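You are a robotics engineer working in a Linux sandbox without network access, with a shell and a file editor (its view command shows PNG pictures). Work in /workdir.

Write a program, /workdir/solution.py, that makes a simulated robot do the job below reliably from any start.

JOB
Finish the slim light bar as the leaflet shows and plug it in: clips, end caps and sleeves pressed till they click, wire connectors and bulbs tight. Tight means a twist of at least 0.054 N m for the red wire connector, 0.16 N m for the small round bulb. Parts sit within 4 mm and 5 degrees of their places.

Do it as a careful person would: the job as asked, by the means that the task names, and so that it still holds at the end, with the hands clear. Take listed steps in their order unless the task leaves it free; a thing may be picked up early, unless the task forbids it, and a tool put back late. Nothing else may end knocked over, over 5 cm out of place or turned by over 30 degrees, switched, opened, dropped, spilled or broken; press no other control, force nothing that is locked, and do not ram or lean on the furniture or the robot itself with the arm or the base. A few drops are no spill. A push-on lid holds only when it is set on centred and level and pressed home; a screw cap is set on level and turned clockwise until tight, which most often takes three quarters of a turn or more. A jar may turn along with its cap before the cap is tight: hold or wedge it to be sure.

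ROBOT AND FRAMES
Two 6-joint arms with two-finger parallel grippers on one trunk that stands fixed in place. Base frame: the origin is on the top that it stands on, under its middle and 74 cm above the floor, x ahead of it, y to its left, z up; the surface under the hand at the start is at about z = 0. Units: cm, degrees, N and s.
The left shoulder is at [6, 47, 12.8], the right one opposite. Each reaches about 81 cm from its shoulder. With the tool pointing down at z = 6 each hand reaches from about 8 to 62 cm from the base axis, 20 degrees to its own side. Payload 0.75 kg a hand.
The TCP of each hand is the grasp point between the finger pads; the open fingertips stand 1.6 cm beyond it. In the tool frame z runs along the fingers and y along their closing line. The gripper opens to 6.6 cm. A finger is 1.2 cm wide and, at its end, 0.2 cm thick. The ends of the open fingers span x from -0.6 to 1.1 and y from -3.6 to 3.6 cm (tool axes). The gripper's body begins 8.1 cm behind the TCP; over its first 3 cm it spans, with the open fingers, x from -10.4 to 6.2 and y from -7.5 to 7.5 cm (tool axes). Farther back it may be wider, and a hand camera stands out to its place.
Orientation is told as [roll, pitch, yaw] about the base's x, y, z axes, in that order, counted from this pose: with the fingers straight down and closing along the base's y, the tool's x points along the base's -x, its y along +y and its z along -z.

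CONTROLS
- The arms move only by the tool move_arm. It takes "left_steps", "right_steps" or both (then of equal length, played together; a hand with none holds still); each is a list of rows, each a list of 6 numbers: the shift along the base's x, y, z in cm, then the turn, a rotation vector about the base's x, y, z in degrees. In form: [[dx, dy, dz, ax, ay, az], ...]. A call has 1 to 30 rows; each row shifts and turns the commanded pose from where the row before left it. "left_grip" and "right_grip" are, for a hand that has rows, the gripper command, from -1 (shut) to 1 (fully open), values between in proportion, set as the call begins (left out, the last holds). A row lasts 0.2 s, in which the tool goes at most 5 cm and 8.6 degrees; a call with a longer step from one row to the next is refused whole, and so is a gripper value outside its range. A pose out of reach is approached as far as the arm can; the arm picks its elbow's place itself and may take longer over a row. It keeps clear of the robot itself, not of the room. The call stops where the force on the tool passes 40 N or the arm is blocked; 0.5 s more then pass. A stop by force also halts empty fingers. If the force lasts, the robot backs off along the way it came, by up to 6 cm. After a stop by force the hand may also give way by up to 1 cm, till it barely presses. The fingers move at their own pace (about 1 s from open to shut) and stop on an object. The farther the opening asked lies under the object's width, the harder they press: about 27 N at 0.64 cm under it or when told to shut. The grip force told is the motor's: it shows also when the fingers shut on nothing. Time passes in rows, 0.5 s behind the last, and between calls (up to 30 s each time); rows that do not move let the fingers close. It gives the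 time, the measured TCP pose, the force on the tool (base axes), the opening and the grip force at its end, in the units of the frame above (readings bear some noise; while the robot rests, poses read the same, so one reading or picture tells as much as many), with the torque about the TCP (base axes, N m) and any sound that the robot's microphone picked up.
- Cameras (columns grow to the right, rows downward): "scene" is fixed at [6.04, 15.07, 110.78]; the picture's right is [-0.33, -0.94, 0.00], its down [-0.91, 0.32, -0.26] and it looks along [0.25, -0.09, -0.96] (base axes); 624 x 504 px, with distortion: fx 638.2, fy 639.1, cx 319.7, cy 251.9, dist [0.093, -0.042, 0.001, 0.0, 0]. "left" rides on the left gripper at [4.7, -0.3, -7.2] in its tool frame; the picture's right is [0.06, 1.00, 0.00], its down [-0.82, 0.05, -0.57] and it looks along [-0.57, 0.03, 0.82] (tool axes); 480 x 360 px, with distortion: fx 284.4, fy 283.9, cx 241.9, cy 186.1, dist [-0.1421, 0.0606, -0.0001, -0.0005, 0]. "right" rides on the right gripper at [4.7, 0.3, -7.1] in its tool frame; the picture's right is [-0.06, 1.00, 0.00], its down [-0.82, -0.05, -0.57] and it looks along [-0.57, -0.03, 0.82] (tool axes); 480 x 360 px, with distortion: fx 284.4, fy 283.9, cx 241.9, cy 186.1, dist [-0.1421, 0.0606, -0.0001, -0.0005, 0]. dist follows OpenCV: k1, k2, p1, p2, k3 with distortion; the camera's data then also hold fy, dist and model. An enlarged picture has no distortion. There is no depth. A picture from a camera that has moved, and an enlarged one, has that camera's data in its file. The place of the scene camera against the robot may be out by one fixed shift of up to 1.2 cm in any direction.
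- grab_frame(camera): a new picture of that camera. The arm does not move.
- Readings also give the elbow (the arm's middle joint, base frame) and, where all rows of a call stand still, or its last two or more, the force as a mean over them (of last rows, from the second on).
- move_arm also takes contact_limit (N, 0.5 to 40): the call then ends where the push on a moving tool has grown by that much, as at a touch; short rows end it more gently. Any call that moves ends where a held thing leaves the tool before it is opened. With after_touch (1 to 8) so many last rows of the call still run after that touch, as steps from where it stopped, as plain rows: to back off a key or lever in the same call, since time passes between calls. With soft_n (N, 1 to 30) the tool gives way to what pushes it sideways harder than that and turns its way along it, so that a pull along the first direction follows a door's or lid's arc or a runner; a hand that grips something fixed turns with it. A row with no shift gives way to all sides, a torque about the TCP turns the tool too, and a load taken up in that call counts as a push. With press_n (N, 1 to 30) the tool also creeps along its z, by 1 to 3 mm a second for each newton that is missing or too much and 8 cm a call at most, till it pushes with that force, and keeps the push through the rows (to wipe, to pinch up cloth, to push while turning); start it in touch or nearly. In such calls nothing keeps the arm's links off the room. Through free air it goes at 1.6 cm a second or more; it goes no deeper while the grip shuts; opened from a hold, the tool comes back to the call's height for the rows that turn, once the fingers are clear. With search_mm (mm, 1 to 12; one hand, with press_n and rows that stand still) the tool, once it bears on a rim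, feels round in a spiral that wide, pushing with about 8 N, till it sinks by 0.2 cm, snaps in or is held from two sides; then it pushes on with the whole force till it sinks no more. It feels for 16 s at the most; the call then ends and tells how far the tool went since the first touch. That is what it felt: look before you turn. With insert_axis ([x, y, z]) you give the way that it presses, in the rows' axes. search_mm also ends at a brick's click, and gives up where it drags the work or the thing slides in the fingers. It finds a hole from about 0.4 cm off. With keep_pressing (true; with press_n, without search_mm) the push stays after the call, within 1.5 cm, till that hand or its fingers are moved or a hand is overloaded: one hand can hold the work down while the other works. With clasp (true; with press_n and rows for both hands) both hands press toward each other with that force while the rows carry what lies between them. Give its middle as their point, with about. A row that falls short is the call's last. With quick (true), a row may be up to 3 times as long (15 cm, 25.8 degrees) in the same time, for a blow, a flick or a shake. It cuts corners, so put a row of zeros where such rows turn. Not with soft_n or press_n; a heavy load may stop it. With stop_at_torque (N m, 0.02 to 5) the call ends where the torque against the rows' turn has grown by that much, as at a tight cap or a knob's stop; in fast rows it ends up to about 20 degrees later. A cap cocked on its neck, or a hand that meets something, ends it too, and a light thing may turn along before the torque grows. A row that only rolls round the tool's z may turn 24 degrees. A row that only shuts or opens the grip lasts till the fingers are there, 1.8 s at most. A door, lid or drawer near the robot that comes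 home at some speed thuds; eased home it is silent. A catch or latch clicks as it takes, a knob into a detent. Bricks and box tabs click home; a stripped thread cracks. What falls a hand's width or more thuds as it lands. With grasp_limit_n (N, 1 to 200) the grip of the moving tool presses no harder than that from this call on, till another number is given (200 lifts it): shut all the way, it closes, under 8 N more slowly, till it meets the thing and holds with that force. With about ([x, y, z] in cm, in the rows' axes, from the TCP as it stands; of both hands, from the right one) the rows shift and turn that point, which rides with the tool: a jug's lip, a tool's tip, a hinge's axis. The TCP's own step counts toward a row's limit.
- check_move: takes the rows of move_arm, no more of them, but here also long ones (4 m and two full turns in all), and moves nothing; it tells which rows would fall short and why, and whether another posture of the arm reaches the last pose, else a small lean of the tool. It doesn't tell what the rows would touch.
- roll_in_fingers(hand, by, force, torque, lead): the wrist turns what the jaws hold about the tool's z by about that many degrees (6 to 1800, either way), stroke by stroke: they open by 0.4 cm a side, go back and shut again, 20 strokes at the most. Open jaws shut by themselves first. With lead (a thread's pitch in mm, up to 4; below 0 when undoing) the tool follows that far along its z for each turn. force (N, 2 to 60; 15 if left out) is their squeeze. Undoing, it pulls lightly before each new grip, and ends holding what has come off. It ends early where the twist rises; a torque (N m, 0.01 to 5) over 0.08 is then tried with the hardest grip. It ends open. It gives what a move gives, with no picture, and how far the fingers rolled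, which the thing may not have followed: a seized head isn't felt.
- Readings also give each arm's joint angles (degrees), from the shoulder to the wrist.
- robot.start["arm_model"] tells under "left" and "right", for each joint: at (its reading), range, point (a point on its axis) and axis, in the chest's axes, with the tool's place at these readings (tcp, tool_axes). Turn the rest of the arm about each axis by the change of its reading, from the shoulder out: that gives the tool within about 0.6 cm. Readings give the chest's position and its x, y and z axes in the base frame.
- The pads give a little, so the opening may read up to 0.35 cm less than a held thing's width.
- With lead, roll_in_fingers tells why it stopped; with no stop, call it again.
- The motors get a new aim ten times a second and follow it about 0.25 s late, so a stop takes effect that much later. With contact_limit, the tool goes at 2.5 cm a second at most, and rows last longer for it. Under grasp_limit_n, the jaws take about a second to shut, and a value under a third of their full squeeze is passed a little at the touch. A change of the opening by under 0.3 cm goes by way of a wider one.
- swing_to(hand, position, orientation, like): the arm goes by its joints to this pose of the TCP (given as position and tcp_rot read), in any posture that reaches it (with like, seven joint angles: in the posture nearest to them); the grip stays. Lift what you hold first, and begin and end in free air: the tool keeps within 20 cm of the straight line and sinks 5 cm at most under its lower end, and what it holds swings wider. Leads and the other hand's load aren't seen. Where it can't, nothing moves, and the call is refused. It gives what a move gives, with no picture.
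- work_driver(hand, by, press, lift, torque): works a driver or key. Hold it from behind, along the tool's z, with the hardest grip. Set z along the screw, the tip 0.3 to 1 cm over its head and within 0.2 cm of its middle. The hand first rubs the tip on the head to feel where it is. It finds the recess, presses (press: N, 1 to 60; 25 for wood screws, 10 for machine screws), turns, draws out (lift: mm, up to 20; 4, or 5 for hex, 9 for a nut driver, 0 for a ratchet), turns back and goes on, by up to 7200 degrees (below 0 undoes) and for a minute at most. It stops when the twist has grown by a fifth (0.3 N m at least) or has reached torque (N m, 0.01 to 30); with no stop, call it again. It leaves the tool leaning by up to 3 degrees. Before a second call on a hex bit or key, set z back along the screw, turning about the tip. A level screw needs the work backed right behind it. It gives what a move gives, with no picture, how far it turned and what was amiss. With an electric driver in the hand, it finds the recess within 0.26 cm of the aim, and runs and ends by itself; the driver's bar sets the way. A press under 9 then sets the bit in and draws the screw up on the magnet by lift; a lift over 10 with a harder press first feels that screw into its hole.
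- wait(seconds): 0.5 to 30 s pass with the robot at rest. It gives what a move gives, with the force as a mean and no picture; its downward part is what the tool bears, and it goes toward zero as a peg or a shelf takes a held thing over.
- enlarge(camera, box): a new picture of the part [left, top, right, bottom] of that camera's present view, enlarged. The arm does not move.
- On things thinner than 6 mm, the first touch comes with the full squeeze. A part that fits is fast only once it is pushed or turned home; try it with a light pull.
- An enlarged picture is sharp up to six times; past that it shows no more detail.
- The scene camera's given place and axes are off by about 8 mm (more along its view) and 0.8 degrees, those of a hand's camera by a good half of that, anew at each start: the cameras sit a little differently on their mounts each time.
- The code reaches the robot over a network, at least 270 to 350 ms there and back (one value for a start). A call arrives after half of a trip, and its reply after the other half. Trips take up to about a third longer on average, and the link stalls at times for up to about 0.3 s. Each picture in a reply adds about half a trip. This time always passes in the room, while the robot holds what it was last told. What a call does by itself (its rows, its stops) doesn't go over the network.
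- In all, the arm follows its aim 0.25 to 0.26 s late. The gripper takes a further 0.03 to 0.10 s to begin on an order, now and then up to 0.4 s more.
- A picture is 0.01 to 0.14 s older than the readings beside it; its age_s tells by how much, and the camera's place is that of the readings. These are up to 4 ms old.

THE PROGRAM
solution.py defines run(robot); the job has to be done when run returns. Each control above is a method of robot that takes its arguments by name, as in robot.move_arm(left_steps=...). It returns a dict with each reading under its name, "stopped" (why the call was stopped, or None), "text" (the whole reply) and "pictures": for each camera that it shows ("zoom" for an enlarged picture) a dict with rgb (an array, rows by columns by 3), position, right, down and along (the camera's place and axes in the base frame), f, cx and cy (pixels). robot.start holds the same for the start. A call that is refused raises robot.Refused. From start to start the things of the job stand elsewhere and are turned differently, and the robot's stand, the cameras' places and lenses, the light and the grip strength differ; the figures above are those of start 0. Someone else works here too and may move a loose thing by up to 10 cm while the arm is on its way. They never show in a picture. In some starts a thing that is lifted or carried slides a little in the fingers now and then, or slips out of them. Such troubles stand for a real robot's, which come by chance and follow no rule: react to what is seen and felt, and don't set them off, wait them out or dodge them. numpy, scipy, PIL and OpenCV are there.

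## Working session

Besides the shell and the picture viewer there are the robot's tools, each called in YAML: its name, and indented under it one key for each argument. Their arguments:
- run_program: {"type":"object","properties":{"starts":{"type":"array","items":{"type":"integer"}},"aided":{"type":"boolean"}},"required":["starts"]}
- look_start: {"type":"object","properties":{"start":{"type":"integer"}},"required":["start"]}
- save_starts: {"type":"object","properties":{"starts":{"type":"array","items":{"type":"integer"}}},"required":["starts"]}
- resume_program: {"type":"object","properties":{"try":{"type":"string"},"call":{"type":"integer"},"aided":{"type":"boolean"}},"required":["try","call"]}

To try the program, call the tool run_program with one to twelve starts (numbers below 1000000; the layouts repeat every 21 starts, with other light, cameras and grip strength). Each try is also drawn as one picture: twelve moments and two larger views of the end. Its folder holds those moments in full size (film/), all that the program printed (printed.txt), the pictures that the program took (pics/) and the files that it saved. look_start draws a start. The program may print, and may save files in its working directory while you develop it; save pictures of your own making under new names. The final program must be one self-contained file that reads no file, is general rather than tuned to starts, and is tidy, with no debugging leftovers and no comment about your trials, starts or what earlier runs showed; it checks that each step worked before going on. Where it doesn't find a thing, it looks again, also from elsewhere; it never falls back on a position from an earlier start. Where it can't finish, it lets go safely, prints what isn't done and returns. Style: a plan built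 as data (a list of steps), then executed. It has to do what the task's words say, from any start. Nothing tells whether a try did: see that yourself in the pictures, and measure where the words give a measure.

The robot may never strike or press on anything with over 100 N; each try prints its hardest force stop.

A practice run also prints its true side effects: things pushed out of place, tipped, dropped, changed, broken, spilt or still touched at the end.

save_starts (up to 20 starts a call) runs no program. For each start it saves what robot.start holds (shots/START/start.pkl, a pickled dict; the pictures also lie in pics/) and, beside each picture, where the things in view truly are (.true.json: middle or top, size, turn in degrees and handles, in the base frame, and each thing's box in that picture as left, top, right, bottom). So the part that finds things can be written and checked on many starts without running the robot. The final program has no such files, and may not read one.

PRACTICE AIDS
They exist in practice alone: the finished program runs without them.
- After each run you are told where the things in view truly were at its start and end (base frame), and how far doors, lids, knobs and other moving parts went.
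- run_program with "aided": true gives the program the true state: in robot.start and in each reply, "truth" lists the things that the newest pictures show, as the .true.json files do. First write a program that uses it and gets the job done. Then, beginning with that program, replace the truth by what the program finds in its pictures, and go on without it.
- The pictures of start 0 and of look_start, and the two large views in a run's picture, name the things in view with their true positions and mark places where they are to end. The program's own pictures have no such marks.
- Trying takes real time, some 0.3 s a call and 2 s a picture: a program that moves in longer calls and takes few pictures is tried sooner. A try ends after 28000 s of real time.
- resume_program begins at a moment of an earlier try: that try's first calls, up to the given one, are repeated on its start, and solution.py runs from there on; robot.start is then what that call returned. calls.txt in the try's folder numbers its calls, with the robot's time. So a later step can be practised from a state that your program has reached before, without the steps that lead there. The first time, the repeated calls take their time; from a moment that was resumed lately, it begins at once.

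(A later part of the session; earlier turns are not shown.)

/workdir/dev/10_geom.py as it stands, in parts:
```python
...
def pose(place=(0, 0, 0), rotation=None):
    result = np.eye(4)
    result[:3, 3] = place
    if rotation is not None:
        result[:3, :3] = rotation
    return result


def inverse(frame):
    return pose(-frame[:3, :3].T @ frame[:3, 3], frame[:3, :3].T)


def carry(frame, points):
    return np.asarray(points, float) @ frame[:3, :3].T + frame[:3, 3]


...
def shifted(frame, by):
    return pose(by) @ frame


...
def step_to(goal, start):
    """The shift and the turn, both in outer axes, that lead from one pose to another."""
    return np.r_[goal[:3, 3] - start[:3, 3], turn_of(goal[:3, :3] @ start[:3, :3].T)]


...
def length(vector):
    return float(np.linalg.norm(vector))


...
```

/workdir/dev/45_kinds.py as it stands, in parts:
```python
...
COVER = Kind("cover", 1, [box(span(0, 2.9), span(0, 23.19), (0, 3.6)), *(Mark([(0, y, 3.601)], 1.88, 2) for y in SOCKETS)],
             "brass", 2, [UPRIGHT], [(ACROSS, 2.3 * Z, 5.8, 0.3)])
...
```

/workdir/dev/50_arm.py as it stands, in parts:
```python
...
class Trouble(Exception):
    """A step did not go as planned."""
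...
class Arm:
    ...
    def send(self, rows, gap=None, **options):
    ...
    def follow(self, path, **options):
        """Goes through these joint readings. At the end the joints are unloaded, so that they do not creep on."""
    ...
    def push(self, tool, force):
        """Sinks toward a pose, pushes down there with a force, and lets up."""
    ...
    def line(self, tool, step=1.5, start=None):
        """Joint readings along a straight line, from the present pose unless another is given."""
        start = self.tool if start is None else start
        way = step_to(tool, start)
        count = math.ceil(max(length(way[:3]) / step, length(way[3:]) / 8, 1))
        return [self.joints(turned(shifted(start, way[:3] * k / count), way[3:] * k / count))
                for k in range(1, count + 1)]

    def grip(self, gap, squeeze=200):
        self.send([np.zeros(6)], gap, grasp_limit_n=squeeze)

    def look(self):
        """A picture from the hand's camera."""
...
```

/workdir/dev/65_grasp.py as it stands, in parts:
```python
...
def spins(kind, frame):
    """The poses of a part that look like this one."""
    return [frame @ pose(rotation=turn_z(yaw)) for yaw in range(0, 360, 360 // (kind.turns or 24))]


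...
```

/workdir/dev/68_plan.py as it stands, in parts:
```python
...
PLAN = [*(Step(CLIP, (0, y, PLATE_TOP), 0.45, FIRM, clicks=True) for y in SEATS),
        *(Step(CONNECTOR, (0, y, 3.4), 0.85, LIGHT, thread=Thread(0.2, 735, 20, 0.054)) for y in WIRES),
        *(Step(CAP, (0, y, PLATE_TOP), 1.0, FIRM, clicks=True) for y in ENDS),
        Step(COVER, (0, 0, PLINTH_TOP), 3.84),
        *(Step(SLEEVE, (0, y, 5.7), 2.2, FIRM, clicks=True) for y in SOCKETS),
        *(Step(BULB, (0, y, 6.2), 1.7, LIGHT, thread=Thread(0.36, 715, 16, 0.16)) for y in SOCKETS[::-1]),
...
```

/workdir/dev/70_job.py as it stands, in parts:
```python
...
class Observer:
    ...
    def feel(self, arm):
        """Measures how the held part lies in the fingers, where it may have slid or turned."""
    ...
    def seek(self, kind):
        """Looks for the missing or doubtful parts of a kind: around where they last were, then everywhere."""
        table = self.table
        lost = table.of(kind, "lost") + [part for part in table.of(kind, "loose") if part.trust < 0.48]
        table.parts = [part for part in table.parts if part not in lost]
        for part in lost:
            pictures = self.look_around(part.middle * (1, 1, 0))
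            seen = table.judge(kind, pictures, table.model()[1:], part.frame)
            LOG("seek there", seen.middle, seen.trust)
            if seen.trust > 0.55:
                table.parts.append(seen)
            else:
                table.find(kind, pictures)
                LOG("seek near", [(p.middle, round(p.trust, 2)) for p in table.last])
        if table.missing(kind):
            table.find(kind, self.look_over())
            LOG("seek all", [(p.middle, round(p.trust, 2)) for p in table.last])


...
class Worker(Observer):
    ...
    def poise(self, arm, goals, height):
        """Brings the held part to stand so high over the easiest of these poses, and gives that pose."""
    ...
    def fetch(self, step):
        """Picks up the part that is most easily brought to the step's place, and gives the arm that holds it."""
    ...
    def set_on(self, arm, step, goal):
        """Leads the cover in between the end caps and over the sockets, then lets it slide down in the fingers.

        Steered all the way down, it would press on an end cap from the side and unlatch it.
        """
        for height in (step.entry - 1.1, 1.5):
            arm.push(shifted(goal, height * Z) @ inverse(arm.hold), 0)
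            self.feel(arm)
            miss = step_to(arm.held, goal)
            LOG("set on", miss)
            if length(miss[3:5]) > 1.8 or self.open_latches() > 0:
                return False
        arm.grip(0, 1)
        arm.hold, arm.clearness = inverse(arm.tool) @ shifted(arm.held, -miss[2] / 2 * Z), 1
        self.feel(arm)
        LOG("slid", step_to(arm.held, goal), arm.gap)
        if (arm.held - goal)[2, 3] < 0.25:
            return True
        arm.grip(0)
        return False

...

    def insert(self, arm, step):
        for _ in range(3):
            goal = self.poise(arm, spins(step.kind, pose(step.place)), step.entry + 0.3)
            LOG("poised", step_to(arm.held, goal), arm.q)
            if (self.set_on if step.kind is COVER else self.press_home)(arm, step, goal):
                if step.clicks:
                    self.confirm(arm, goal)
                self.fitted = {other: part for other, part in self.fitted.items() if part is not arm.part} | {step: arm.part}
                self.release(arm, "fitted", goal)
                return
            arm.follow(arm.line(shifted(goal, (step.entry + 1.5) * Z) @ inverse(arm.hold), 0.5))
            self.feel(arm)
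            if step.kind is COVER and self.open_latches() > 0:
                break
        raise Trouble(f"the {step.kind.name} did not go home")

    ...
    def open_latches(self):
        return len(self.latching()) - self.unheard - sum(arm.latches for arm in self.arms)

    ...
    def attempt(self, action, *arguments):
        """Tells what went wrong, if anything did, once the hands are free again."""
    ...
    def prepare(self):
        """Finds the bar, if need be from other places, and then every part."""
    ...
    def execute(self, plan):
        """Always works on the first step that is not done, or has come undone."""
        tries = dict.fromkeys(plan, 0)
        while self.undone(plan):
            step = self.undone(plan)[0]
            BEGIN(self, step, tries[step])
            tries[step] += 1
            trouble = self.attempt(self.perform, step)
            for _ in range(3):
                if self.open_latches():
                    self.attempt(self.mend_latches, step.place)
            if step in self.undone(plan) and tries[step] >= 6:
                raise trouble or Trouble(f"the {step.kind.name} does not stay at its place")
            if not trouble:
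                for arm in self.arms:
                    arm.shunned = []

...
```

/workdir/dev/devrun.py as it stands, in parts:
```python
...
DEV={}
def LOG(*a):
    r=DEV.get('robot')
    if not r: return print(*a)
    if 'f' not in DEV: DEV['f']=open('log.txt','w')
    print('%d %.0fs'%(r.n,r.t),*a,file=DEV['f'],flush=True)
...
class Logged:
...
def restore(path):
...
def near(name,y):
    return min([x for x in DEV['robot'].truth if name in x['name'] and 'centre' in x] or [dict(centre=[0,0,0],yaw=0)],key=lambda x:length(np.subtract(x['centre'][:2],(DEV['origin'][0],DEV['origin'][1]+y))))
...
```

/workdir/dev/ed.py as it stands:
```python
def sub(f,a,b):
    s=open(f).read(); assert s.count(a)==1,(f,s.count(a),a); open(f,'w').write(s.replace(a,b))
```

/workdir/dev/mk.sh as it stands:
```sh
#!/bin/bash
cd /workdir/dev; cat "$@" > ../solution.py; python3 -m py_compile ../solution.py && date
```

```bash
cd /workdir/runs; grep -v -E "  bar |follow" 052_start34/log.txt | cut -c1-170
```

```text
278 0s checkpoint 6 call 278
278 0s STEP 6 cover [0.   0.   2.09] try 0 real 0
278 0s route cover [-9.98 -0.02  2.74] R0(2)
280 671s    sight 0.88 [-0.01  0.03 -0.04  0.09 -0.02 -0.09] true-est [-0.01 -0.01 -0.  ] yaw -90.0/-0.0 tilt 0.0/0.1
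282 674s    sight 0.85 [ 0.01  0.02  0.02 -0.1  -0.09 -0.02] true-est [-0.01 -0.03 -0.03] yaw -90.0/-0.0 tilt 0.0/0.1
285 682s    gripped 5.75 22.9 [ 0.02  0.02 -0.02  0.03 -0.1  -0.22]
287 684s    feel narrow 0.85 wide 0.85 [-0.03 -0.02 -0.    0.54 -0.4  -0.05]
287 684s    feel 0.85/180/0.4 [-0.03 -0.01 -0.    0.31 -0.39 -0.03] true-est [ 0.01  0.02 -0.05] yaw -90.0/-0.0 tilt 1.0/0.5
287 684s poise 0.6 [  0.     0.     2.09   0.     0.   180.  ]
290 696s    feel 0.84/179/0.5 [ 0.    0.01 -0.   -0.42  0.01  0.05] true-est [-0.05  0.02 -0.07] yaw 90.0/-179.9 tilt 2.0/1.6
292 699s    feel 0.85/182/0.4 [-0.    0.02  0.   -0.37 -0.01  0.02] true-est [-0.05  0.   -0.08] yaw 90.0/-179.8 tilt 1.0/0.9
294 702s    feel 0.84/180/0.3 [-0.    0.01  0.   -0.26 -0.01  0.02] true-est [-0.01  0.04 -0.02] yaw 90.0/179.8 tilt 1.0/0.6
294 702s poised [ 0.   -0.16  4.33 -0.56  0.23 -0.16] [ 56.06  40.52  53.78   2.16  85.28 147.67]
296 706s    feel 0.85/178/1.0 [-0.06 -0.01 -0.    0.22 -1.79  0.09] true-est [ 0.01  0.04 -0.06] yaw 90.0/-180.0 tilt 2.0/2.2
296 706s set on [-0.13 -0.21  3.07 -2.14  0.57  0.03]
298 710s    feel 0.81/169/0.2 [-0.   -0.01  0.    0.21  0.03 -0.03] true-est [ 0.04  0.02 -0.08] yaw 90.0/-179.9 tilt 1.0/0.8
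298 710s poise 0.6 [  0.     0.     2.09   0.     0.   180.  ]
300 714s    feel 0.83/173/0.3 [-0.   -0.01  0.    0.26  0.01  0.01] true-est [ 0.   -0.01 -0.04] yaw 90.0/-179.8 tilt 1.0/0.7
302 717s    feel 0.81/169/0.2 [ 0.   -0.01  0.    0.14  0.   -0.  ] true-est [-0.06  0.03 -0.02] yaw 90.0/179.7 tilt 0.0/0.4
304 720s    feel 0.84/175/0.4 [-0.   -0.01 -0.    0.38 -0.02  0.  ] true-est [-0.   -0.02 -0.  ] yaw 90.0/-179.9 tilt 0.0/0.8
304 720s poised [-0.12 -0.19  4.01 -0.23  0.72  0.08] [ 55.92  38.25  58.51   2.73  80.7  147.11]
306 724s    feel 0.85/177/0.4 [-0.   -0.02  0.    0.42 -0.03 -0.01] true-est [-0.01  0.02 -0.05] yaw 90.0/-180.0 tilt 1.0/0.3
306 724s set on [ 0.   -0.12  3.16 -0.1   0.29  0.  ]
308 728s    feel 0.85/163/0.2 [ 0.01  0.01  0.01 -0.2   0.17 -0.  ] true-est [0.01 0.   0.03] yaw 90.0/179.9 tilt 1.0/0.7
308 728s set on [ 0.1   0.02  1.98  0.66 -0.32 -0.09]
310 730s    feel narrow 0.85 wide 0.86 [ 0.02  0.05 -0.16 -0.89  0.2   0.23]
310 730s    feel 0.85/159/1.3 [ 0.01  0.02 -0.15 -0.26  0.19  0.22] true-est [-0.1   0.04  0.06] yaw 90.0/179.6 tilt 1.0/1.0
310 730s slid [ 0.12 -0.02  0.95  0.81 -0.58 -0.36] 5.81
313 736s    feel 0.83/173/2.1 [ 0.04 -0.01  0.24  0.21  0.98 -0.21] true-est [-0.03  0.    0.02] yaw 90.0/-179.5 tilt 1.0/1.1
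313 736s poise 0.2 [0.   0.   2.09 0.   0.   0.  ]
316 748s    feel 0.86/178/0.2 [-0.01 -0.01  0.01  0.19 -0.09  0.  ] true-est [-0.01 -0.01 -0.  ] yaw -90.0/0.1 tilt 2.0/2.2
318 751s    feel 0.85/177/0.3 [ 0.   -0.01 -0.    0.26 -0.01 -0.01] true-est [ 0.01  0.01 -0.02] yaw -90.0/-0.3 tilt 2.0/1.1
320 754s    feel 0.86/179/0.2 [ 0.   -0.01 -0.    0.17 -0.   -0.  ] true-est [-0.05 -0.04 -0.06] yaw -90.0/0.3 tilt 1.0/0.7
320 754s poised [-0.05 -0.08  4.57 -0.59  0.29  0.26] [ 56.63  43.34  46.02   1.77  91.4  -32.14]
322 759s    feel 0.84/178/0.8 [ 0.09  0.    0.   -0.05  1.58  0.03] true-est [-0.07  0.02  0.  ] yaw -90.0/0.0 tilt 2.0/2.1
322 759s set on [-0.15 -0.39  3.11 -2.06  0.43  0.06]
324 762s    feel 0.86/182/0.1 [ 0.01  0.    0.    0.01 -0.03  0.  ] true-est [ 0.01  0.03 -0.08] yaw -90.0/-0.0 tilt 1.0/0.5
324 762s TROUBLE the cover did not go home
325 764s poise 0.1 [-9.99  0.02  0.93 -0.13  0.04 -0.03]
327 768s    feel 0.87/183/0.2 [-0.01 -0.    0.   -0.07  0.01 -0.02] true-est [-0.08  0.01  0.06] yaw -90.0/-0.0 tilt 1.0/0.3
329 772s    feel 0.84/176/0.1 [ 0.    0.    0.   -0.03  0.   -0.01] true-est [-0.08  0.01  0.05] yaw -90.0/0.0 tilt 2.0/0.9
331 775s    feel 0.84/177/0.2 [ 0.    0.01 -0.   -0.14  0.01  0.02] true-est [-0.08 -0.03  0.  ] yaw -90.0/-0.2 tilt 1.0/0.9
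332 778s    put down [-0.12 -0.24  0.   -0.57 -0.05 -0.03] true-est [ 0.01 -0.01 -0.03] yaw -90.0/-0.1 tilt 1.0/0.7
336 785s STEP 6 cover [0.   0.   2.09] try 1 real 107
336 785s route cover [-10.11  -0.19   2.73] R0(2)
338 787s    sight 0.87 [-0.03  0.07 -0.01  0.66 -0.02 -0.19] true-est [-0.06 -0.06 -0.01] yaw -90.0/-0.2 tilt 0.0/0.1
340 791s    sight 0.86 [ 0.   -0.    0.01 -0.07 -0.04 -0.02] true-est [-0.06 -0.06 -0.02] yaw -90.0/-0.3 tilt 0.0/0.1
343 799s    gripped 5.77 22.8 [ 0.02  0.01  0.26  0.09 -0.16 -0.05]
345 801s    feel narrow 0.83 wide 0.84 [-0.01 -0.02  0.01  0.41 -0.23 -0.14]
345 801s    feel 0.83/177/0.3 [-0.01 -0.01  0.01  0.2  -0.22 -0.13] true-est [-0.06 -0.05 -0.06] yaw -90.0/-0.1 tilt 1.0/0.7
345 801s poise 0.2 [0.   0.   2.09 0.   0.   0.  ]
346 805s       >> move_arm {'stopped': 'stopped in row 11 (right hand): the held thing left the tool; the commanded pose is now the measured one'}
346 805s TROUBLE the right arm did not finish a move: stopped in row 11 (right hand): the held thing left the tool; the commanded pose is now the measured one
349 810s STEP 6 cover [0.   0.   2.09] try 2 real 132
355 822s seek there [-2.81  0.18 11.63] 0.0939393827512583
355 822s seek near [(array([-10.94,  11.13,   2.68]), np.float64(0.69)), (array([-10.97,   3.35,   2.72]), np.float64(0.46))]
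355 822s route cover [-10.94  11.13   2.68] L5d(2)
358 836s    sight 0.81 [ 0.03  0.03 -0.04  0.35 -0.12 -0.05] true-est [ -0.09 -11.45   0.05] yaw -90.0/179.6 tilt 0.0/0.3
360 839s    sight 0.78 [ 0.02 -0.01 -0.02 -0.2  -0.11 -0.02] true-est [ -0.1  -11.45   0.07] yaw -90.0/179.6 tilt 0.0/0.1
363 848s    gripped 5.76 22.8 [ 0.01  0.14 -0.04  0.02  0.03 -0.02]
365 850s    feel narrow 0.86 wide 0.86 [ 0.13 -0.01 -0.02  0.07  3.28 -0.01]
365 850s    feel 0.86/250/1.7 [ 0.13 -0.01 -0.02  0.07  3.28 -0.01] true-est [ -0.15 -11.47  -0.8 ] yaw -90.0/179.6 tilt 4.0/4.0
365 850s poise inf [0.   0.   2.09 0.   0.   0.  ]
365 850s TROUBLE the cover lies badly in the fingers
366 853s poise 0.2 [-10.9   11.15   0.83   0.15  -0.01 179.62]
368 855s    feel 0.85/269/1.9 [ 0.14 -0.01 -0.01  0.11  3.77 -0.12] true-est [ -0.13 -11.54  -0.77] yaw -91.0/179.5 tilt 4.0/3.7
370 858s    feel 0.81/283/0.9 [ 0.06 -0.   -0.01  0.01  1.74  0.01] true-est [ -0.06 -11.56  -0.36] yaw -90.0/179.6 tilt 2.0/1.8
372 861s    feel 0.81/281/0.2 [ 0.01  0.01 -0.   -0.17  0.22  0.04] true-est [ -0.05 -11.59  -0.14] yaw -90.0/179.6 tilt 1.0/0.4
373 864s    put down [ 0.    0.05  0.07 -0.4  -0.16  0.03] true-est [ -0.1  -11.62   0.  ] yaw -90.0/179.7 tilt 0.0/0.4
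377 871s STEP 6 cover [0.   0.   2.09] try 3 real 197
377 871s route cover [-10.9   11.22   2.63] L5d(2)
379 874s    sight 0.82 [ 0.01 -0.11  0.01  0.48 -0.01  0.02] true-est [ -0.12 -11.49   0.06] yaw -90.0/179.7 tilt 0.0/0.1
381 877s    sight 0.79 [ 0.01  0.01 -0.   -0.14 -0.06  0.  ] true-est [ -0.13 -11.51   0.06] yaw -90.0/179.7 tilt 0.0/0.1
384 885s    gripped 5.76 23.0 [-0.   -0.07  0.03 -0.09 -0.11  0.01]
386 887s    feel narrow 0.88 wide 0.88 [ 0.13 -0.   -0.04 -0.03  3.51 -0.1 ]
386 887s    feel 0.88/261/1.8 [ 0.13 -0.   -0.04 -0.03  3.5  -0.1 ] true-est [ -0.07 -11.54  -0.82] yaw -90.0/179.6 tilt 4.0/4.1
386 887s poise inf [0.   0.   2.09 0.   0.   0.  ]
386 887s TROUBLE the cover lies badly in the fingers
387 890s poise 0.2 [-10.87  11.11   0.84  -0.21   0.08 179.67]
389 892s    feel narrow 0.66 wide 0.81 [ 0.14  0.   -0.02 -0.11  3.64 -0.04]
389 892s    feel 0.81/279/0.0 [ 0.14  0.   -0.02 -0.13  3.64 -0.03] true-est [ -0.09 -11.59  -0.77] yaw -90.0/179.6 tilt 4.0/3.7
391 895s    feel 0.81/279/1.1 [ 0.08 -0.01 -0.02  0.2   2.15 -0.03] true-est [ -0.05 -11.59  -0.38] yaw -90.0/179.7 tilt 2.0/2.0
393 898s    feel 0.82/284/0.4 [ 0.03 -0.   -0.01 -0.    0.74 -0.01] true-est [ -0.09 -11.59  -0.19] yaw -90.0/179.6 tilt 1.0/0.6
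394 902s    put down [ 0.11 -0.05  0.11 -0.16 -0.35 -0.04] true-est [ -0.13 -11.57  -0.06] yaw -90.0/179.6 tilt 1.0/0.5
398 908s STEP 6 cover [0.   0.   2.09] try 4 real 234
398 908s route cover [-10.77  11.07   2.64] L5d(2)
400 911s    sight 0.81 [ 0.04 -0.1   0.    0.38 -0.02  0.01] true-est [ -0.16 -11.45   0.05] yaw -90.0/179.6 tilt 0.0/0.5
402 914s    sight 0.78 [ 0.01 -0.    0.01 -0.14  0.18 -0.  ] true-est [ -0.18 -11.46   0.04] yaw -90.0/179.6 tilt 0.0/0.3
405 923s    gripped 5.77 22.7 [-0.    0.06  0.03 -0.02  0.05 -0.1 ]
407 925s    feel narrow 0.87 wide 0.87 [ 0.13 -0.01  0.01  0.16  3.31 -0.06]
407 925s    feel 0.87/254/1.7 [ 0.13 -0.01  0.01  0.13  3.31 -0.06] true-est [ -0.07 -11.54  -0.77] yaw -90.0/179.8 tilt 4.0/3.9
407 925s poise inf [0.   0.   2.09 0.   0.   0.  ]
407 925s TROUBLE the cover lies badly in the fingers
408 927s poise 0.2 [-10.71  10.96   0.86  -0.5   -0.06 179.63]
410 929s    feel 0.81/275/1.8 [ 0.13 -0.   -0.01 -0.04  3.45 -0.09] true-est [ -0.09 -11.56  -0.7 ] yaw -90.0/179.7 tilt 4.0/3.6
412 932s    feel 0.81/278/1.0 [ 0.07 -0.   -0.01  0.06  1.87  0.  ] true-est [ -0.09 -11.53  -0.45] yaw -90.0/179.7 tilt 2.0/2.0
414 935s    feel 0.82/284/0.3 [ 0.03  0.   -0.   -0.02  0.67  0.01] true-est [ -0.07 -11.6   -0.14] yaw -90.0/179.7 tilt 1.0/0.8
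415 938s    put down [ 0.02 -0.05  0.08 -0.31 -0.03  0.03] true-est [ -0.1  -11.62  -0.04] yaw -90.0/179.7 tilt 0.0/0.4
419 946s STEP 6 cover [0.   0.   2.09] try 5 real 276
419 946s route cover [-10.7   10.92   2.66] L5d(2)
421 948s    sight 0.79 [ 0.03 -0.1  -0.    0.39  0.01 -0.01] true-est [ -0.14 -11.51   0.05] yaw -90.0/179.7 tilt 0.0/0.4
423 952s    sight 0.79 [ 0.01  0.01  0.01 -0.1   0.09  0.02] true-est [ -0.14 -11.52   0.04] yaw -90.0/179.7 tilt 0.0/0.3
426 960s    gripped 5.76 22.8 [-0.01  0.11 -0.04  0.19  0.06  0.08]
428 962s    feel narrow 0.86 wide 0.86 [ 0.15 -0.01  0.    0.16  3.58 -0.1 ]
428 962s    feel 0.86/251/1.8 [ 0.15 -0.01  0.    0.14  3.58 -0.1 ] true-est [ -0.1  -11.56  -0.77] yaw -90.0/179.6 tilt 4.0/4.0
428 962s poise inf [0.   0.   2.09 0.   0.   0.  ]
428 962s TROUBLE the cover lies badly in the fingers
429 965s poise 0.2 [-10.65  10.82   0.86  -0.39  -0.02 179.67]
431 967s    feel 0.80/276/1.7 [ 0.13 -0.   -0.01 -0.    3.36 -0.07] true-est [ -0.11 -11.51  -0.73] yaw -90.0/179.5 tilt 4.0/3.6
433 970s    feel 0.81/280/1.0 [ 0.07 -0.   -0.01  0.03  1.86 -0.01] true-est [ -0.16 -11.59  -0.41] yaw -91.0/179.4 tilt 2.0/1.9
435 973s    feel 0.81/281/0.5 [ 0.03 -0.   -0.    0.03  0.9  -0.02] true-est [ -0.11 -11.58  -0.2 ] yaw -90.0/179.5 tilt 1.0/0.8
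436 976s    put down [-0.13  0.03  0.04 -0.18 -0.01  0.15] true-est [ -0.01 -11.65   0.  ] yaw -90.0/179.8 tilt 0.0/0.3
440 983s END real 318
```

```bash
cd /workdir/dev; cat > e20.py <<'E'
def run(robot):
    robot=Logged(robot); DEV['t0']=time.time()
    w=restore('/workdir/runs/048_start34/cp_6.pkl')
    step=PLAN[6]; todo=[(2.74,),(2.74,1.5),(2.74,),(2.74,1.5),(2.74,),(2.74,1.5)]
    def go():
      arm=w.fetch(step)
      while todo:
            goal=w.poise(arm,spins(step.kind, pose(step.place)), step.entry + 0.3); LOG('poised',step_to(arm.held,goal))
            ok=True
            for h in todo[0]:
                arm.push(shifted(goal,h*Z)@inverse(arm.hold),0); w.feel(arm); miss=step_to(arm.held,goal)
                LOG('   at',h,miss,w.open_latches())
                if length(miss[3:5])>1.8 or w.open_latches(): ok=False; break
            if ok:
                todo.pop(0); hold=arm.hold
                arm.grip(0,1)
                for k in range(5):
                    arm.look(); t=near('cover',0); LOG('   slide',k,t['centre'],t['yaw'],t['tilt'],arm.gap,arm.reply[arm.side+'_grasp_force'],w.open_latches())
                    arm.send([np.zeros(6)]*5)
                arm.grip(6.6); arm.look(); t=near('cover',0); LOG('   open',t['centre'],t['yaw'],t['tilt'],w.open_latches())
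                h=t['centre'][2]-3.9
                arm.follow(arm.line(shifted(goal,h*Z)@inverse(hold),0.5)); arm.grip(0); arm.hold=inverse(arm.tool)@shifted(goal,h*Z); arm.hold=shifted(arm.hold,-carry(arm.hold,COVER.middle)[1]*Y); arm.clearness=1
            arm.follow(arm.line(shifted(goal,(step.entry+1.5)*Z)@inverse(arm.hold),0.5)); w.feel(arm)
            if w.open_latches(): raise Trouble('pop')
    for _ in range(5):
        if todo:
            w.attempt(go)
            if w.open_latches(): w.attempt(w.mend_latches,step.place)
E
python3 - <<'E'
from ed import sub
sub('70_job.py','''        for part in lost:
            pictures = self.look_around''','''        for part in lost if kind is not COVER else []:  # from near by, one of its holes looks like the next
            pictures = self.look_around''')
E
./mk.sh [0-9]*.py devrun.py e20.py
```

```text
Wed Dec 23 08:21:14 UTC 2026
```

resume_program:
  try: "048_start34"
  call: 278
  aided: true

```text
start 34: the program ran to its end; ended at 1102 s after 188 calls; force stops 0; side effects: none; picture: runs/053_start34/film.png
truly, at the start (base frame, cm): brass cover middle [25.8, -1.5, 2.7], turned -90.0 degrees; yellow cord clip middle [14.2, 27.4, 1.0], turned 56.0 degrees; red wire connector middle [19.9, 22.4, 1.2], turned 137.0 degrees; black end cap middle [21.6, 42.4, 1.8], turned -44.0 degrees; yellow cord clip middle [33.8, 29.1, 1.9], turned 1.0 degrees; red wire connector middle [52.9, 30.4, 1.2], turned -115.0 degrees; black end cap middle [53.2, -31.1, 2.3], turned 140.0 degrees; brass sleeve middle [44.4, -8.3, 2.0], turned -100.0 degrees; small round bulb middle [47.6, 13.2, 4.9], turned 93.0 degrees; brass sleeve middle [45.8, -15.2, 2.0], turned -90.0 degrees; small round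 bulb middle [39.3, 40.6, 4.0], turned 124.0 degrees; brass sleeve middle [45.8, -23.5, 2.0], turned -90.0 degrees; small round bulb middle [54.5, 37.6, 4.0], turned 116.0 degrees; brass sleeve middle [45.8, -31.8, 2.0], turned -90.0 degrees; small round bulb middle [44.0, 3.3, 4.9], turned 104.0 degrees; light bar plug middle [23.6, -32.9, 1.7], turned 180.0 degrees
truly, at the end (base frame, cm): brass cover middle [35.7, -1.6, 3.9], turned -90.0 degrees; black end cap middle [35.8, 22.7, 4.1], turned -90.0 degrees; black end cap middle [35.8, -25.6, 4.1], turned -91.0 degrees; brass sleeve middle [44.4, -8.3, 2.0], turned -100.0 degrees; small round bulb middle [47.6, 13.2, 4.9], turned 93.0 degrees; brass sleeve middle [45.8, -15.2, 2.0], turned -90.0 degrees; small round bulb middle [39.3, 40.6, 4.0], turned 124.0 degrees; brass sleeve middle [45.8, -23.5, 2.0], turned -90.0 degrees; small round bulb middle [54.5, 37.6, 4.0], turned 116.0 degrees; brass sleeve middle [45.8, -31.8, 2.0], turned -90.0 degrees; small round bulb middle [44.0, 3.3, 4.9], turned 104.0 degrees; light bar plug middle [23.6, -32.9, 1.7], turned 180.0 degrees; slim light bar middle [35.8, -5.9, 4.4], turned -90.0 degrees; light bar kit board middle [36.3, -3.5, 1.2], turned -90.0 degrees; light bar leaflet middle [63.6, -0.9, 13.3], turned -90.0 degrees; light bar cord middle [29.2, -34.4, 1.6]
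```

```bash
cd /workdir/runs; grep -v -E "  bar |follow|feel|sight" 053_start34/log.txt | cut -c1-170
```

```text
278 0s route cover [-9.98 -0.02  2.74] R0(2)
285 682s    gripped 5.75 22.9 [ 0.01 -0.01  0.14  0.18 -0.06  0.01]
287 685s poise 0.2 [0.   0.   2.09 0.   0.   0.  ]
293 696s poised [-0.   -0.07  3.96 -0.13  0.05 -0.23]
295 700s    at 2.74 [-0.09  0.02  2.98  0.19  0.14  0.41] 0
297 702s    slide 0 [35.8, -1.5, 6.0] -90.0 1 5.79 2.6 0
298 703s       >> move_arm {'stopped': 'stopped in row 2 (right hand): the held thing left the tool; the commanded pose is now the measured one'}
298 703s TROUBLE the right arm did not finish a move: stopped in row 2 (right hand): the held thing left the tool; the commanded pose is now the measured one
330 781s seek all []
330 781s TROUBLE no cover was found
358 857s seek all []
358 857s TROUBLE no cover was found
388 936s seek all [(array([-0.09, -0.01,  3.92]), np.float64(0.89))]
388 936s route cover [-0.09 -0.01  3.92] R5d(2)
395 956s    gripped 5.76 23.0 [ 0.04  0.01 -0.1  -0.15  0.06 -0.42]
397 958s poise 0.2 [0.   0.   2.09 0.   0.   0.  ]
398 963s       >> move_arm {'heard': 'pop'}
403 969s poised [ 0.1   0.06  3.96 -0.11 -0.43 -0.16]
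405 973s    at 2.74 [-0.02 -0.01  2.79 -0.02  0.09 -0.11] 1
407 977s TROUBLE pop
408 979s poise 0.7 [-0.1  -0.07  2.09  0.06  0.26  0.03]
411 986s       >> move_arm {'heard': 'snap'}
413 990s       >> move_arm {'heard': 'pop'}
415 992s    put down [-0.01 -0.09  0.    0.11 -0.03  0.02] true-est [0.01 0.06 0.01] yaw -90.0/0.1 tilt 0.0/0.3
426 1018s press on end cap 6 [-0.01  0.02 -0.47 -0.01  0.08 -0.02] 1
434 1039s       >> move_arm {'heard': 'snap'}
434 1039s press on end cap 6 [-0.02 -0.   -0.46 -0.13  0.11 -0.39] 0
435 1042s latches 0 0
435 1042s route cover [-0.11 -0.16  3.89] R5d(2)
442 1057s    gripped 5.73 22.7 [-0.02  0.12  0.02 -0.08 -0.04 -0.22]
443 1060s       >> move_arm {'heard': 'pop'}
444 1060s poise 0.2 [0.   0.   2.09 0.   0.   0.  ]
450 1070s poised [-0.04  0.05  4.3   0.19 -0.22  0.15]
452 1074s    at 2.74 [ 0.14 -0.06  2.82  0.04 -0.58 -0.14] 1
454 1078s TROUBLE pop
455 1080s poise 0.2 [-0.11 -0.2   2.09  0.08  0.33  0.04]
456 1083s       >> move_arm {'heard': 'snap'}
462 1095s    put down [ 0.09  0.   -0.01  0.23 -0.26 -0.04] true-est [-0.08  0.11  0.02] yaw -90.0/0.0 tilt 0.0/0.3
```

```bash
cd /workdir/dev; python3 - <<'E'
from ed import sub
sub('70_job.py','''        arm.grip(0, 1)
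        arm.hold,''','''        arm.grip(0, 1)
        arm.send(np.zeros((25, 6)))
        arm.hold,''')
sub('70_job.py','''        if (arm.held - goal)[2, 3] < 0.25:
            return True''','''        if (arm.held - goal)[2, 3] < 0.25 and self.open_latches() <= 0:
            return True''')
sub('70_job.py','''    def insert(self, arm, step):
        for _ in range(3):''','''    def insert(self, arm, step):
        for _ in range(4):''')
sub('70_job.py','tries[step] >= 6','tries[step] >= 8')
E
cat > e21.py <<'E'
def run(robot):
    robot=Logged(robot); DEV['t0']=time.time()
    w=Worker(robot)
    try: w.prepare(); w.execute(PLAN[4:7])
    except (Trouble,TimeoutError) as e: print('not done',repr(e))
    LOG('END real %.0f'%(time.time()-DEV['t0']))
E
./mk.sh [0-9]*.py devrun.py e21.py
```

```text
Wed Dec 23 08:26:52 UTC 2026
```

run_program:
  starts: [36,38,39,40,55,53,56,43]
  aided: true

```text
start 36: the program ran to its end; ended at 1085 s after 536 calls; force stops 0; side effects: none; picture: runs/054_start36/film.png
truly, at the start (base frame, cm): brass cover middle [26.0, 0.5, 2.7], turned 92.0 degrees; yellow cord clip middle [21.8, 37.1, 1.9], turned -96.0 degrees; red wire connector middle [16.4, 31.2, 1.2], turned 136.0 degrees; black end cap middle [46.1, 48.5, 1.8], turned -127.0 degrees; yellow cord clip middle [30.3, 31.0, 1.9], turned -90.0 degrees; red wire connector middle [45.6, 33.7, 2.1], turned -6.0 degrees; black end cap middle [47.7, -35.6, 2.7], turned -92.0 degrees; brass sleeve middle [43.9, -0.8, 2.0], turned -179.0 degrees; small round bulb middle [36.6, 37.5, 4.9], turned 158.0 degrees; brass sleeve middle [46.8, -9.7, 2.0], turned 64.0 degrees; small round bulb middle [45.8, 22.3, 4.9], turned -90.0 degrees; brass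 sleeve middle [45.8, -18.5, 2.0], turned -90.0 degrees; small round bulb middle [45.8, 14.0, 4.9], turned -90.0 degrees; brass sleeve middle [34.1, -37.3, 1.8], turned 59.0 degrees; small round bulb middle [58.2, 28.7, 4.0], turned 77.0 degrees; light bar plug middle [23.6, -27.9, 1.7], turned 180.0 degrees
truly, at the end (base frame, cm): brass cover middle [26.1, -0.1, 2.7], turned 93.0 degrees; yellow cord clip middle [21.8, 37.1, 1.9], turned -96.0 degrees; red wire connector middle [16.4, 31.2, 1.2], turned 136.0 degrees; black end cap middle [35.8, 27.7, 4.1], turned -90.0 degrees; yellow cord clip middle [30.3, 31.0, 1.9], turned -90.0 degrees; red wire connector middle [45.6, 33.7, 2.1], turned -6.0 degrees; black end cap middle [35.8, -20.6, 4.1], turned -89.0 degrees; brass sleeve middle [43.9, -0.8, 2.0], turned -179.0 degrees; small round bulb middle [36.6, 37.5, 4.9], turned 158.0 degrees; brass sleeve middle [46.8, -9.7, 2.0], turned 64.0 degrees; small round bulb middle [45.8, 22.3, 4.9], turned -90.0 degrees; brass sleeve middle [45.8, -18.5, 2.0], turned -90.0 degrees; small round bulb middle [45.8, 14.0, 4.9], turned -90.0 degrees; brass sleeve middle [34.1, -37.3, 1.8], turned 59.0 degrees; small round bulb middle [58.2, 28.7, 4.0], turned 77.0 degrees; light bar plug middle [23.6, -27.9, 1.7], turned 180.0 degrees
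not done Trouble(Trouble('the cover did not go home'))

start 38: the program ran to its end; ended at 390 s after 161 calls; force stops 0; side effects: none; picture: runs/054_start38/film.png
truly, at the start (base frame, cm): brass cover middle [25.8, -6.5, 2.7], turned -90.0 degrees; yellow cord clip middle [23.0, 22.9, 1.9], turned -90.0 degrees; red wire connector middle [17.5, -7.0, 1.2], turned -97.0 degrees; black end cap middle [44.2, 17.7, 2.7], turned -88.0 degrees; yellow cord clip middle [30.3, 21.0, 1.9], turned -90.0 degrees; red wire connector middle [37.2, 30.3, 1.2], turned 92.0 degrees; black end cap middle [58.0, -50.1, 1.8], turned 149.0 degrees; brass sleeve middle [45.8, -11.9, 2.0], turned -90.0 degrees; small round bulb middle [37.2, 36.0, 4.0], turned 94.0 degrees; brass sleeve middle [45.8, -20.2, 2.0], turned -90.0 degrees; small round bulb middle [58.4, 28.2, 4.0], turned -123.0 degrees; brass sleeve middle [45.8, -28.5, 2.0], turned -90.0 degrees; small round bulb middle [48.7, 6.1, 4.9], turned -70.0 degrees; brass sleeve middle [47.3, -50.9, 1.1], turned 152.0 degrees; small round bulb middle [45.8, -4.3, 4.9], turned -90.0 degrees; light bar plug middle [23.6, -37.9, 1.7], turned 180.0 degrees
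truly, at the end (base frame, cm): brass cover middle [35.7, -6.6, 3.9], turned 90.0 degrees; yellow cord clip middle [23.0, 22.9, 1.9], turned -90.0 degrees; red wire connector middle [17.5, -7.0, 1.2], turned -97.0 degrees; black end cap middle [35.8, 17.7, 4.1], turned -90.0 degrees; yellow cord clip middle [30.3, 21.0, 1.9], turned -90.0 degrees; red wire connector middle [37.2, 30.3, 1.2], turned 92.0 degrees; black end cap middle [35.8, -30.6, 4.1], turned 90.0 degrees; brass sleeve middle [45.8, -11.9, 2.0], turned -90.0 degrees; small round bulb middle [37.2, 36.0, 4.0], turned 94.0 degrees; brass sleeve middle [45.8, -20.2, 2.0], turned -90.0 degrees; small round bulb middle [58.4, 28.2, 4.0], turned -123.0 degrees; brass sleeve middle [45.8, -28.5, 2.0], turned -90.0 degrees; small round bulb middle [48.7, 6.1, 4.9], turned -70.0 degrees; brass sleeve middle [47.3, -50.9, 1.1], turned 152.0 degrees; small round bulb middle [45.8, -4.3, 4.9], turned -90.0 degrees; light bar plug middle [23.6, -37.9, 1.7], turned 180.0 degrees

start 39: the program ran to its end; ended at 264 s after 109 calls; force stops 0; side effects: none; picture: runs/054_start39/film.png
truly, at the start (base frame, cm): brass cover middle [19.9, -2.3, 2.6], turned 71.0 degrees; yellow cord clip middle [22.4, 27.5, 1.9], turned -121.0 degrees; red wire connector middle [13.6, 30.3, 1.2], turned 128.0 degrees; black end cap middle [37.7, 32.5, 2.7], turned 98.0 degrees; yellow cord clip middle [32.4, 27.7, 1.9], turned -176.0 degrees; red wire connector middle [57.8, 24.2, 1.2], turned -114.0 degrees; black end cap middle [53.1, -32.9, 2.4], turned -106.0 degrees; brass sleeve middle [45.8, -6.9, 2.0], turned -90.0 degrees; small round bulb middle [27.6, 41.1, 4.0], turned -42.0 degrees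; brass sleeve middle [45.8, -15.2, 2.0], turned -90.0 degrees; small round bulb middle [49.6, 32.6, 4.9], turned 171.0 degrees; brass sleeve middle [45.8, -23.5, 2.0], turned -90.0 degrees; small round bulb middle [45.8, 9.0, 4.9], turned -90.0 degrees; brass sleeve middle [45.8, -31.8, 2.0], turned -90.0 degrees; small round bulb middle [45.8, 0.7, 4.9], turned -90.0 degrees; light bar plug middle [23.6, -32.9, 1.7], turned 180.0 degrees
truly, at the end (base frame, cm): brass cover middle [35.7, -1.5, 3.9], turned 90.0 degrees; yellow cord clip middle [22.4, 27.5, 1.9], turned -121.0 degrees; red wire connector middle [13.6, 30.3, 1.2], turned 128.0 degrees; black end cap middle [35.8, 22.6, 4.1], turned 90.0 degrees; yellow cord clip middle [32.4, 27.7, 1.9], turned -176.0 degrees; red wire connector middle [57.8, 24.2, 1.2], turned -114.0 degrees; black end cap middle [35.8, -25.7, 4.1], turned -90.0 degrees; brass sleeve middle [45.8, -6.9, 2.0], turned -90.0 degrees; small round bulb middle [27.6, 41.1, 4.0], turned -42.0 degrees; brass sleeve middle [45.8, -15.2, 2.0], turned -90.0 degrees; small round bulb middle [49.6, 32.6, 4.9], turned 171.0 degrees; brass sleeve middle [45.8, -23.5, 2.0], turned -90.0 degrees; small round bulb middle [45.8, 9.0, 4.9], turned -90.0 degrees; brass sleeve middle [45.8, -31.8, 2.0], turned -90.0 degrees; small round bulb middle [45.8, 0.7, 4.9], turned -90.0 degrees; light bar plug middle [23.6, -32.9, 1.7], turned 180.0 degrees

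start 40: the program ran to its end; ended at 656 s after 285 calls; force stops 1, the hardest at 40 N; side effects: none; picture: runs/054_start40/film.png
truly, at the start (base frame, cm): brass cover middle [25.8, -1.5, 2.7], turned -90.0 degrees; yellow cord clip middle [18.8, 26.6, 1.2], turned -88.0 degrees; red wire connector middle [19.0, 40.6, 1.2], turned 169.0 degrees; black end cap middle [27.1, 40.3, 1.8], turned 123.0 degrees; yellow cord clip middle [30.3, 26.0, 1.9], turned -90.0 degrees; red wire connector middle [34.3, 42.5, 1.2], turned 121.0 degrees; black end cap middle [48.5, -42.1, 2.5], turned 152.0 degrees; brass sleeve middle [45.8, -6.9, 2.0], turned -90.0 degrees; small round bulb middle [40.8, 39.4, 4.0], turned -87.0 degrees; brass sleeve middle [49.1, -14.2, 2.0], turned 89.0 degrees; small round bulb middle [56.8, 38.0, 4.0], turned 89.0 degrees; brass sleeve middle [45.8, -23.5, 2.0], turned -90.0 degrees; small round bulb middle [49.0, 9.1, 4.9], turned -36.0 degrees; brass sleeve middle [45.8, -31.8, 2.0], turned -90.0 degrees; small round bulb middle [45.8, 0.7, 4.9], turned -90.0 degrees; light bar plug middle [23.6, -32.9, 1.7], turned 180.0 degrees
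truly, at the end (base frame, cm): brass cover middle [35.8, -1.5, 3.9], turned -90.0 degrees; yellow cord clip middle [18.8, 26.6, 1.2], turned -88.0 degrees; red wire connector middle [19.0, 40.6, 1.2], turned 169.0 degrees; black end cap middle [35.8, 22.7, 4.1], turned 90.0 degrees; yellow cord clip middle [30.3, 26.0, 1.9], turned -90.0 degrees; red wire connector middle [34.3, 42.5, 1.2], turned 121.0 degrees; black end cap middle [35.8, -25.6, 4.1], turned -90.0 degrees; brass sleeve middle [45.8, -6.9, 2.0], turned -90.0 degrees; small round bulb middle [40.8, 39.4, 4.0], turned -87.0 degrees; brass sleeve middle [49.1, -14.2, 2.0], turned 89.0 degrees; small round bulb middle [56.8, 38.0, 4.0], turned 89.0 degrees; brass sleeve middle [45.8, -23.5, 2.0], turned -90.0 degrees; small round bulb middle [49.0, 9.1, 4.9], turned -36.0 degrees; brass sleeve middle [45.8, -31.8, 2.0], turned -90.0 degrees; small round bulb middle [45.8, 0.7, 4.9], turned -90.0 degrees; light bar plug middle [23.6, -32.9, 1.7], turned 180.0 degrees

start 55: the program ran to its end; ended at 906 s after 334 calls; force stops 0; side effects: none; picture: runs/054_start55/film.png
truly, at the start (base frame, cm): brass cover middle [25.8, -1.5, 2.7], turned -90.0 degrees; yellow cord clip middle [14.2, 27.4, 1.0], turned 56.0 degrees; red wire connector middle [19.9, 22.4, 1.2], turned 137.0 degrees; black end cap middle [21.6, 42.4, 1.8], turned -44.0 degrees; yellow cord clip middle [33.8, 29.1, 1.9], turned 2.0 degrees; red wire connector middle [52.9, 30.4, 1.2], turned -115.0 degrees; black end cap middle [53.2, -31.1, 2.3], turned 140.0 degrees; brass sleeve middle [44.4, -8.3, 2.0], turned -100.0 degrees; small round bulb middle [47.6, 13.2, 4.9], turned 93.0 degrees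; brass sleeve middle [45.8, -15.2, 2.0], turned -90.0 degrees; small round bulb middle [39.3, 40.6, 4.0], turned 125.0 degrees; brass sleeve middle [45.8, -23.5, 2.0], turned -90.0 degrees; small round bulb middle [54.5, 37.6, 4.0], turned 116.0 degrees; brass sleeve middle [45.8, -31.8, 2.0], turned -90.0 degrees; small round bulb middle [44.0, 3.3, 4.9], turned 104.0 degrees; light bar plug middle [23.6, -32.9, 1.7], turned 180.0 degrees
truly, at the end (base frame, cm): brass cover middle [32.2, 0.8, 5.8], turned 135.0 degrees; yellow cord clip middle [14.2, 27.4, 1.0], turned 56.0 degrees; red wire connector middle [19.9, 22.4, 1.2], turned 137.0 degrees; black end cap middle [35.8, 22.7, 4.1], turned -90.0 degrees; yellow cord clip middle [33.8, 29.1, 1.9], turned 2.0 degrees; black end cap middle [35.8, -25.6, 4.1], turned -92.0 degrees; brass sleeve middle [44.4, -8.3, 2.0], turned -100.0 degrees; small round bulb middle [47.6, 13.2, 4.9], turned 93.0 degrees; brass sleeve middle [45.8, -15.2, 2.0], turned -90.0 degrees; small round bulb middle [39.3, 40.6, 4.0], turned 125.0 degrees; brass sleeve middle [45.8, -23.5, 2.0], turned -90.0 degrees; small round bulb middle [54.5, 37.6, 4.0], turned 116.0 degrees; brass sleeve middle [45.8, -31.8, 2.0], turned -90.0 degrees; small round bulb middle [44.0, 3.3, 4.9], turned 104.0 degrees; light bar plug middle [23.6, -32.9, 1.7], turned 180.0 degrees; light bar cord middle [29.2, -34.4, 1.6]
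not done Trouble(Trouble('no cover was found'))

start 53: the program ran to its end; ended at 1314 s after 642 calls; force stops 0; side effects: none; picture: runs/054_start53/film.png
truly, at the start (base frame, cm): brass cover middle [17.8, 8.3, 2.5], turned 67.0 degrees; yellow cord clip middle [20.0, 35.7, 1.3], turned 90.0 degrees; red wire connector middle [21.2, 45.3, 1.2], turned 27.0 degrees; black end cap middle [38.5, 39.8, 2.7], turned 179.0 degrees; yellow cord clip middle [35.2, 37.9, 1.9], turned 18.0 degrees; red wire connector middle [36.2, 46.2, 1.2], turned -15.0 degrees; black end cap middle [56.2, -24.2, 1.8], turned 106.0 degrees; brass sleeve middle [43.4, 1.9, 2.0], turned 5.0 degrees; small round bulb middle [47.2, 30.9, 4.9], turned 45.0 degrees; brass sleeve middle [45.8, -5.2, 2.0], turned -90.0 degrees; small round bulb middle [39.3, 55.0, 4.0], turned -172.0 degrees; brass sleeve middle [45.8, -13.5, 2.0], turned -90.0 degrees; small round bulb middle [45.8, 19.0, 4.9], turned -90.0 degrees; brass sleeve middle [45.8, -21.8, 2.0], turned -90.0 degrees; small round bulb middle [45.8, 10.7, 4.9], turned -90.0 degrees; light bar plug middle [23.6, -22.9, 1.7], turned 180.0 degrees
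truly, at the end (base frame, cm): brass cover middle [15.9, 8.5, 2.4], turned 66.0 degrees; yellow cord clip middle [19.9, 35.7, 1.3], turned 90.0 degrees; red wire connector middle [21.2, 45.3, 1.2], turned 27.0 degrees; black end cap middle [35.8, 32.7, 4.1], turned 90.0 degrees; red wire connector middle [36.2, 46.2, 1.2], turned -15.0 degrees; black end cap middle [35.8, -15.6, 4.1], turned 90.0 degrees; brass sleeve middle [43.4, 1.9, 2.0], turned 5.0 degrees; small round bulb middle [47.2, 30.9, 4.9], turned 45.0 degrees; brass sleeve middle [45.8, -5.2, 2.0], turned -90.0 degrees; small round bulb middle [39.3, 55.0, 4.0], turned -172.0 degrees; brass sleeve middle [45.8, -13.5, 2.0], turned -90.0 degrees; small round bulb middle [45.8, 19.0, 4.9], turned -90.0 degrees; small round bulb middle [45.8, 10.7, 4.9], turned -90.0 degrees; light bar plug middle [23.6, -22.9, 1.7], turned 180.0 degrees; yellow t-shirt middle [30.0, -47.8, 3.5], its own corners (two of the hem, then the upper outer ends) [[27.4, -43.6, 0.1], [31.1, -47.6, 0.1], [27.3, -59.1, 0.1], [26.4, -50.8, 0.1]], the middle of its top edge [27.9, -51.0, 5.8], 16% lying open; slim light bar middle [35.8, 4.1, 4.4], turned -90.0 degrees
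not done Trouble(Trouble('the cover did not go home'))

start 56: the program ran to its end; ended at 575 s after 271 calls; force stops 0; side effects: none; picture: runs/054_start56/film.png
truly, at the start (base frame, cm): brass cover middle [25.8, 3.5, 2.7], turned -90.0 degrees; yellow cord clip middle [19.3, 34.1, 1.2], turned -66.0 degrees; red wire connector middle [16.0, 18.5, 1.2], turned 136.0 degrees; black end cap middle [50.4, 37.6, 2.7], turned 1.0 degrees; yellow cord clip middle [30.3, 31.0, 1.9], turned -90.0 degrees; red wire connector middle [53.2, 26.1, 1.2], turned 130.0 degrees; brass sleeve middle [48.9, -1.8, 2.0], turned 95.0 degrees; small round bulb middle [28.6, 42.9, 4.0], turned -161.0 degrees; brass sleeve middle [45.8, -10.2, 2.0], turned -90.0 degrees; small round bulb middle [45.8, 22.3, 4.9], turned -90.0 degrees; brass sleeve middle [49.0, -19.5, 2.0], turned 23.0 degrees; small round bulb middle [42.9, 34.8, 4.9], turned 90.0 degrees; brass sleeve middle [45.8, -26.8, 2.0], turned -90.0 degrees; small round bulb middle [47.8, 9.1, 4.9], turned 27.0 degrees; light bar plug middle [23.6, -27.9, 1.7], turned 180.0 degrees; light bar cord middle [29.2, -29.4, 1.6]
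truly, at the end (base frame, cm): brass cover middle [35.8, 3.6, 3.9], turned -90.0 degrees; yellow cord clip middle [19.3, 34.1, 1.2], turned -66.0 degrees; red wire connector middle [16.0, 18.5, 1.2], turned 136.0 degrees; black end cap middle [35.8, 27.6, 4.1], turned -90.0 degrees; yellow cord clip middle [30.3, 31.0, 1.9], turned -90.0 degrees; red wire connector middle [53.2, 26.1, 1.2], turned 130.0 degrees; black end cap middle [35.8, -20.7, 4.1], turned 90.0 degrees; brass sleeve middle [48.9, -1.8, 2.0], turned 95.0 degrees; small round bulb middle [28.6, 42.9, 4.0], turned -161.0 degrees; brass sleeve middle [45.8, -10.2, 2.0], turned -90.0 degrees; small round bulb middle [45.8, 22.3, 4.9], turned -90.0 degrees; brass sleeve middle [49.0, -19.5, 2.0], turned 23.0 degrees; small round bulb middle [42.9, 34.8, 4.9], turned 90.0 degrees; brass sleeve middle [45.8, -26.8, 2.0], turned -90.0 degrees; small round bulb middle [47.8, 9.1, 4.9], turned 27.0 degrees; light bar plug middle [23.6, -27.9, 1.7], turned 180.0 degrees

start 43: the program ran to its end; ended at 541 s after 252 calls; force stops 5, the hardest at 44 N; side effects: none; picture: runs/054_start43/film.png
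truly, at the start (base frame, cm): brass cover middle [22.0, 0.2, 2.7], turned -89.0 degrees; yellow cord clip middle [17.0, 28.1, 1.9], turned -55.0 degrees; red wire connector middle [3.5, 34.0, 1.2], turned -35.0 degrees; black end cap middle [39.2, 33.7, 1.8], turned -32.0 degrees; yellow cord clip middle [29.0, 26.7, 1.9], turned 134.0 degrees; red wire connector middle [38.4, 1.1, 2.1], turned 79.0 degrees; black end cap middle [43.2, -50.5, 0.8], turned -92.0 degrees; brass sleeve middle [40.8, -11.9, 2.0], turned -90.0 degrees; small round bulb middle [53.4, 22.1, 4.0], turned -179.0 degrees; brass sleeve middle [40.8, -20.2, 2.0], turned -90.0 degrees; small round bulb middle [38.5, 24.5, 4.9], turned -117.0 degrees; brass sleeve middle [40.8, -28.5, 2.0], turned -90.0 degrees; small round bulb middle [44.6, 4.6, 4.9], turned -70.0 degrees; brass sleeve middle [40.8, -36.8, 2.0], turned -90.0 degrees; small round bulb middle [40.8, -4.3, 4.9], turned -90.0 degrees; light bar plug middle [18.6, -37.9, 1.7], turned 180.0 degrees
truly, at the end (base frame, cm): brass cover middle [30.8, -6.5, 3.9], turned -90.0 degrees; yellow cord clip middle [17.0, 28.1, 1.9], turned -55.0 degrees; red wire connector middle [3.5, 34.0, 1.2], turned -35.0 degrees; black end cap middle [30.8, 17.7, 4.1], turned -90.0 degrees; yellow cord clip middle [29.0, 26.7, 1.9], turned 134.0 degrees; red wire connector middle [38.4, 1.1, 2.1], turned 79.0 degrees; black end cap middle [30.8, -30.6, 4.1], turned -91.0 degrees; brass sleeve middle [40.8, -11.9, 2.0], turned -90.0 degrees; small round bulb middle [53.4, 22.1, 4.0], turned -179.0 degrees; brass sleeve middle [40.8, -20.2, 2.0], turned -90.0 degrees; small round bulb middle [38.5, 24.5, 4.9], turned -117.0 degrees; brass sleeve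 middle [40.8, -28.5, 2.0], turned -90.0 degrees; small round bulb middle [44.6, 4.6, 4.9], turned -70.0 degrees; brass sleeve middle [40.8, -36.8, 2.0], turned -90.0 degrees; small round bulb middle [40.8, -4.3, 4.9], turned -90.0 degrees; light bar plug middle [18.6, -37.9, 1.7], turned 180.0 degrees
```

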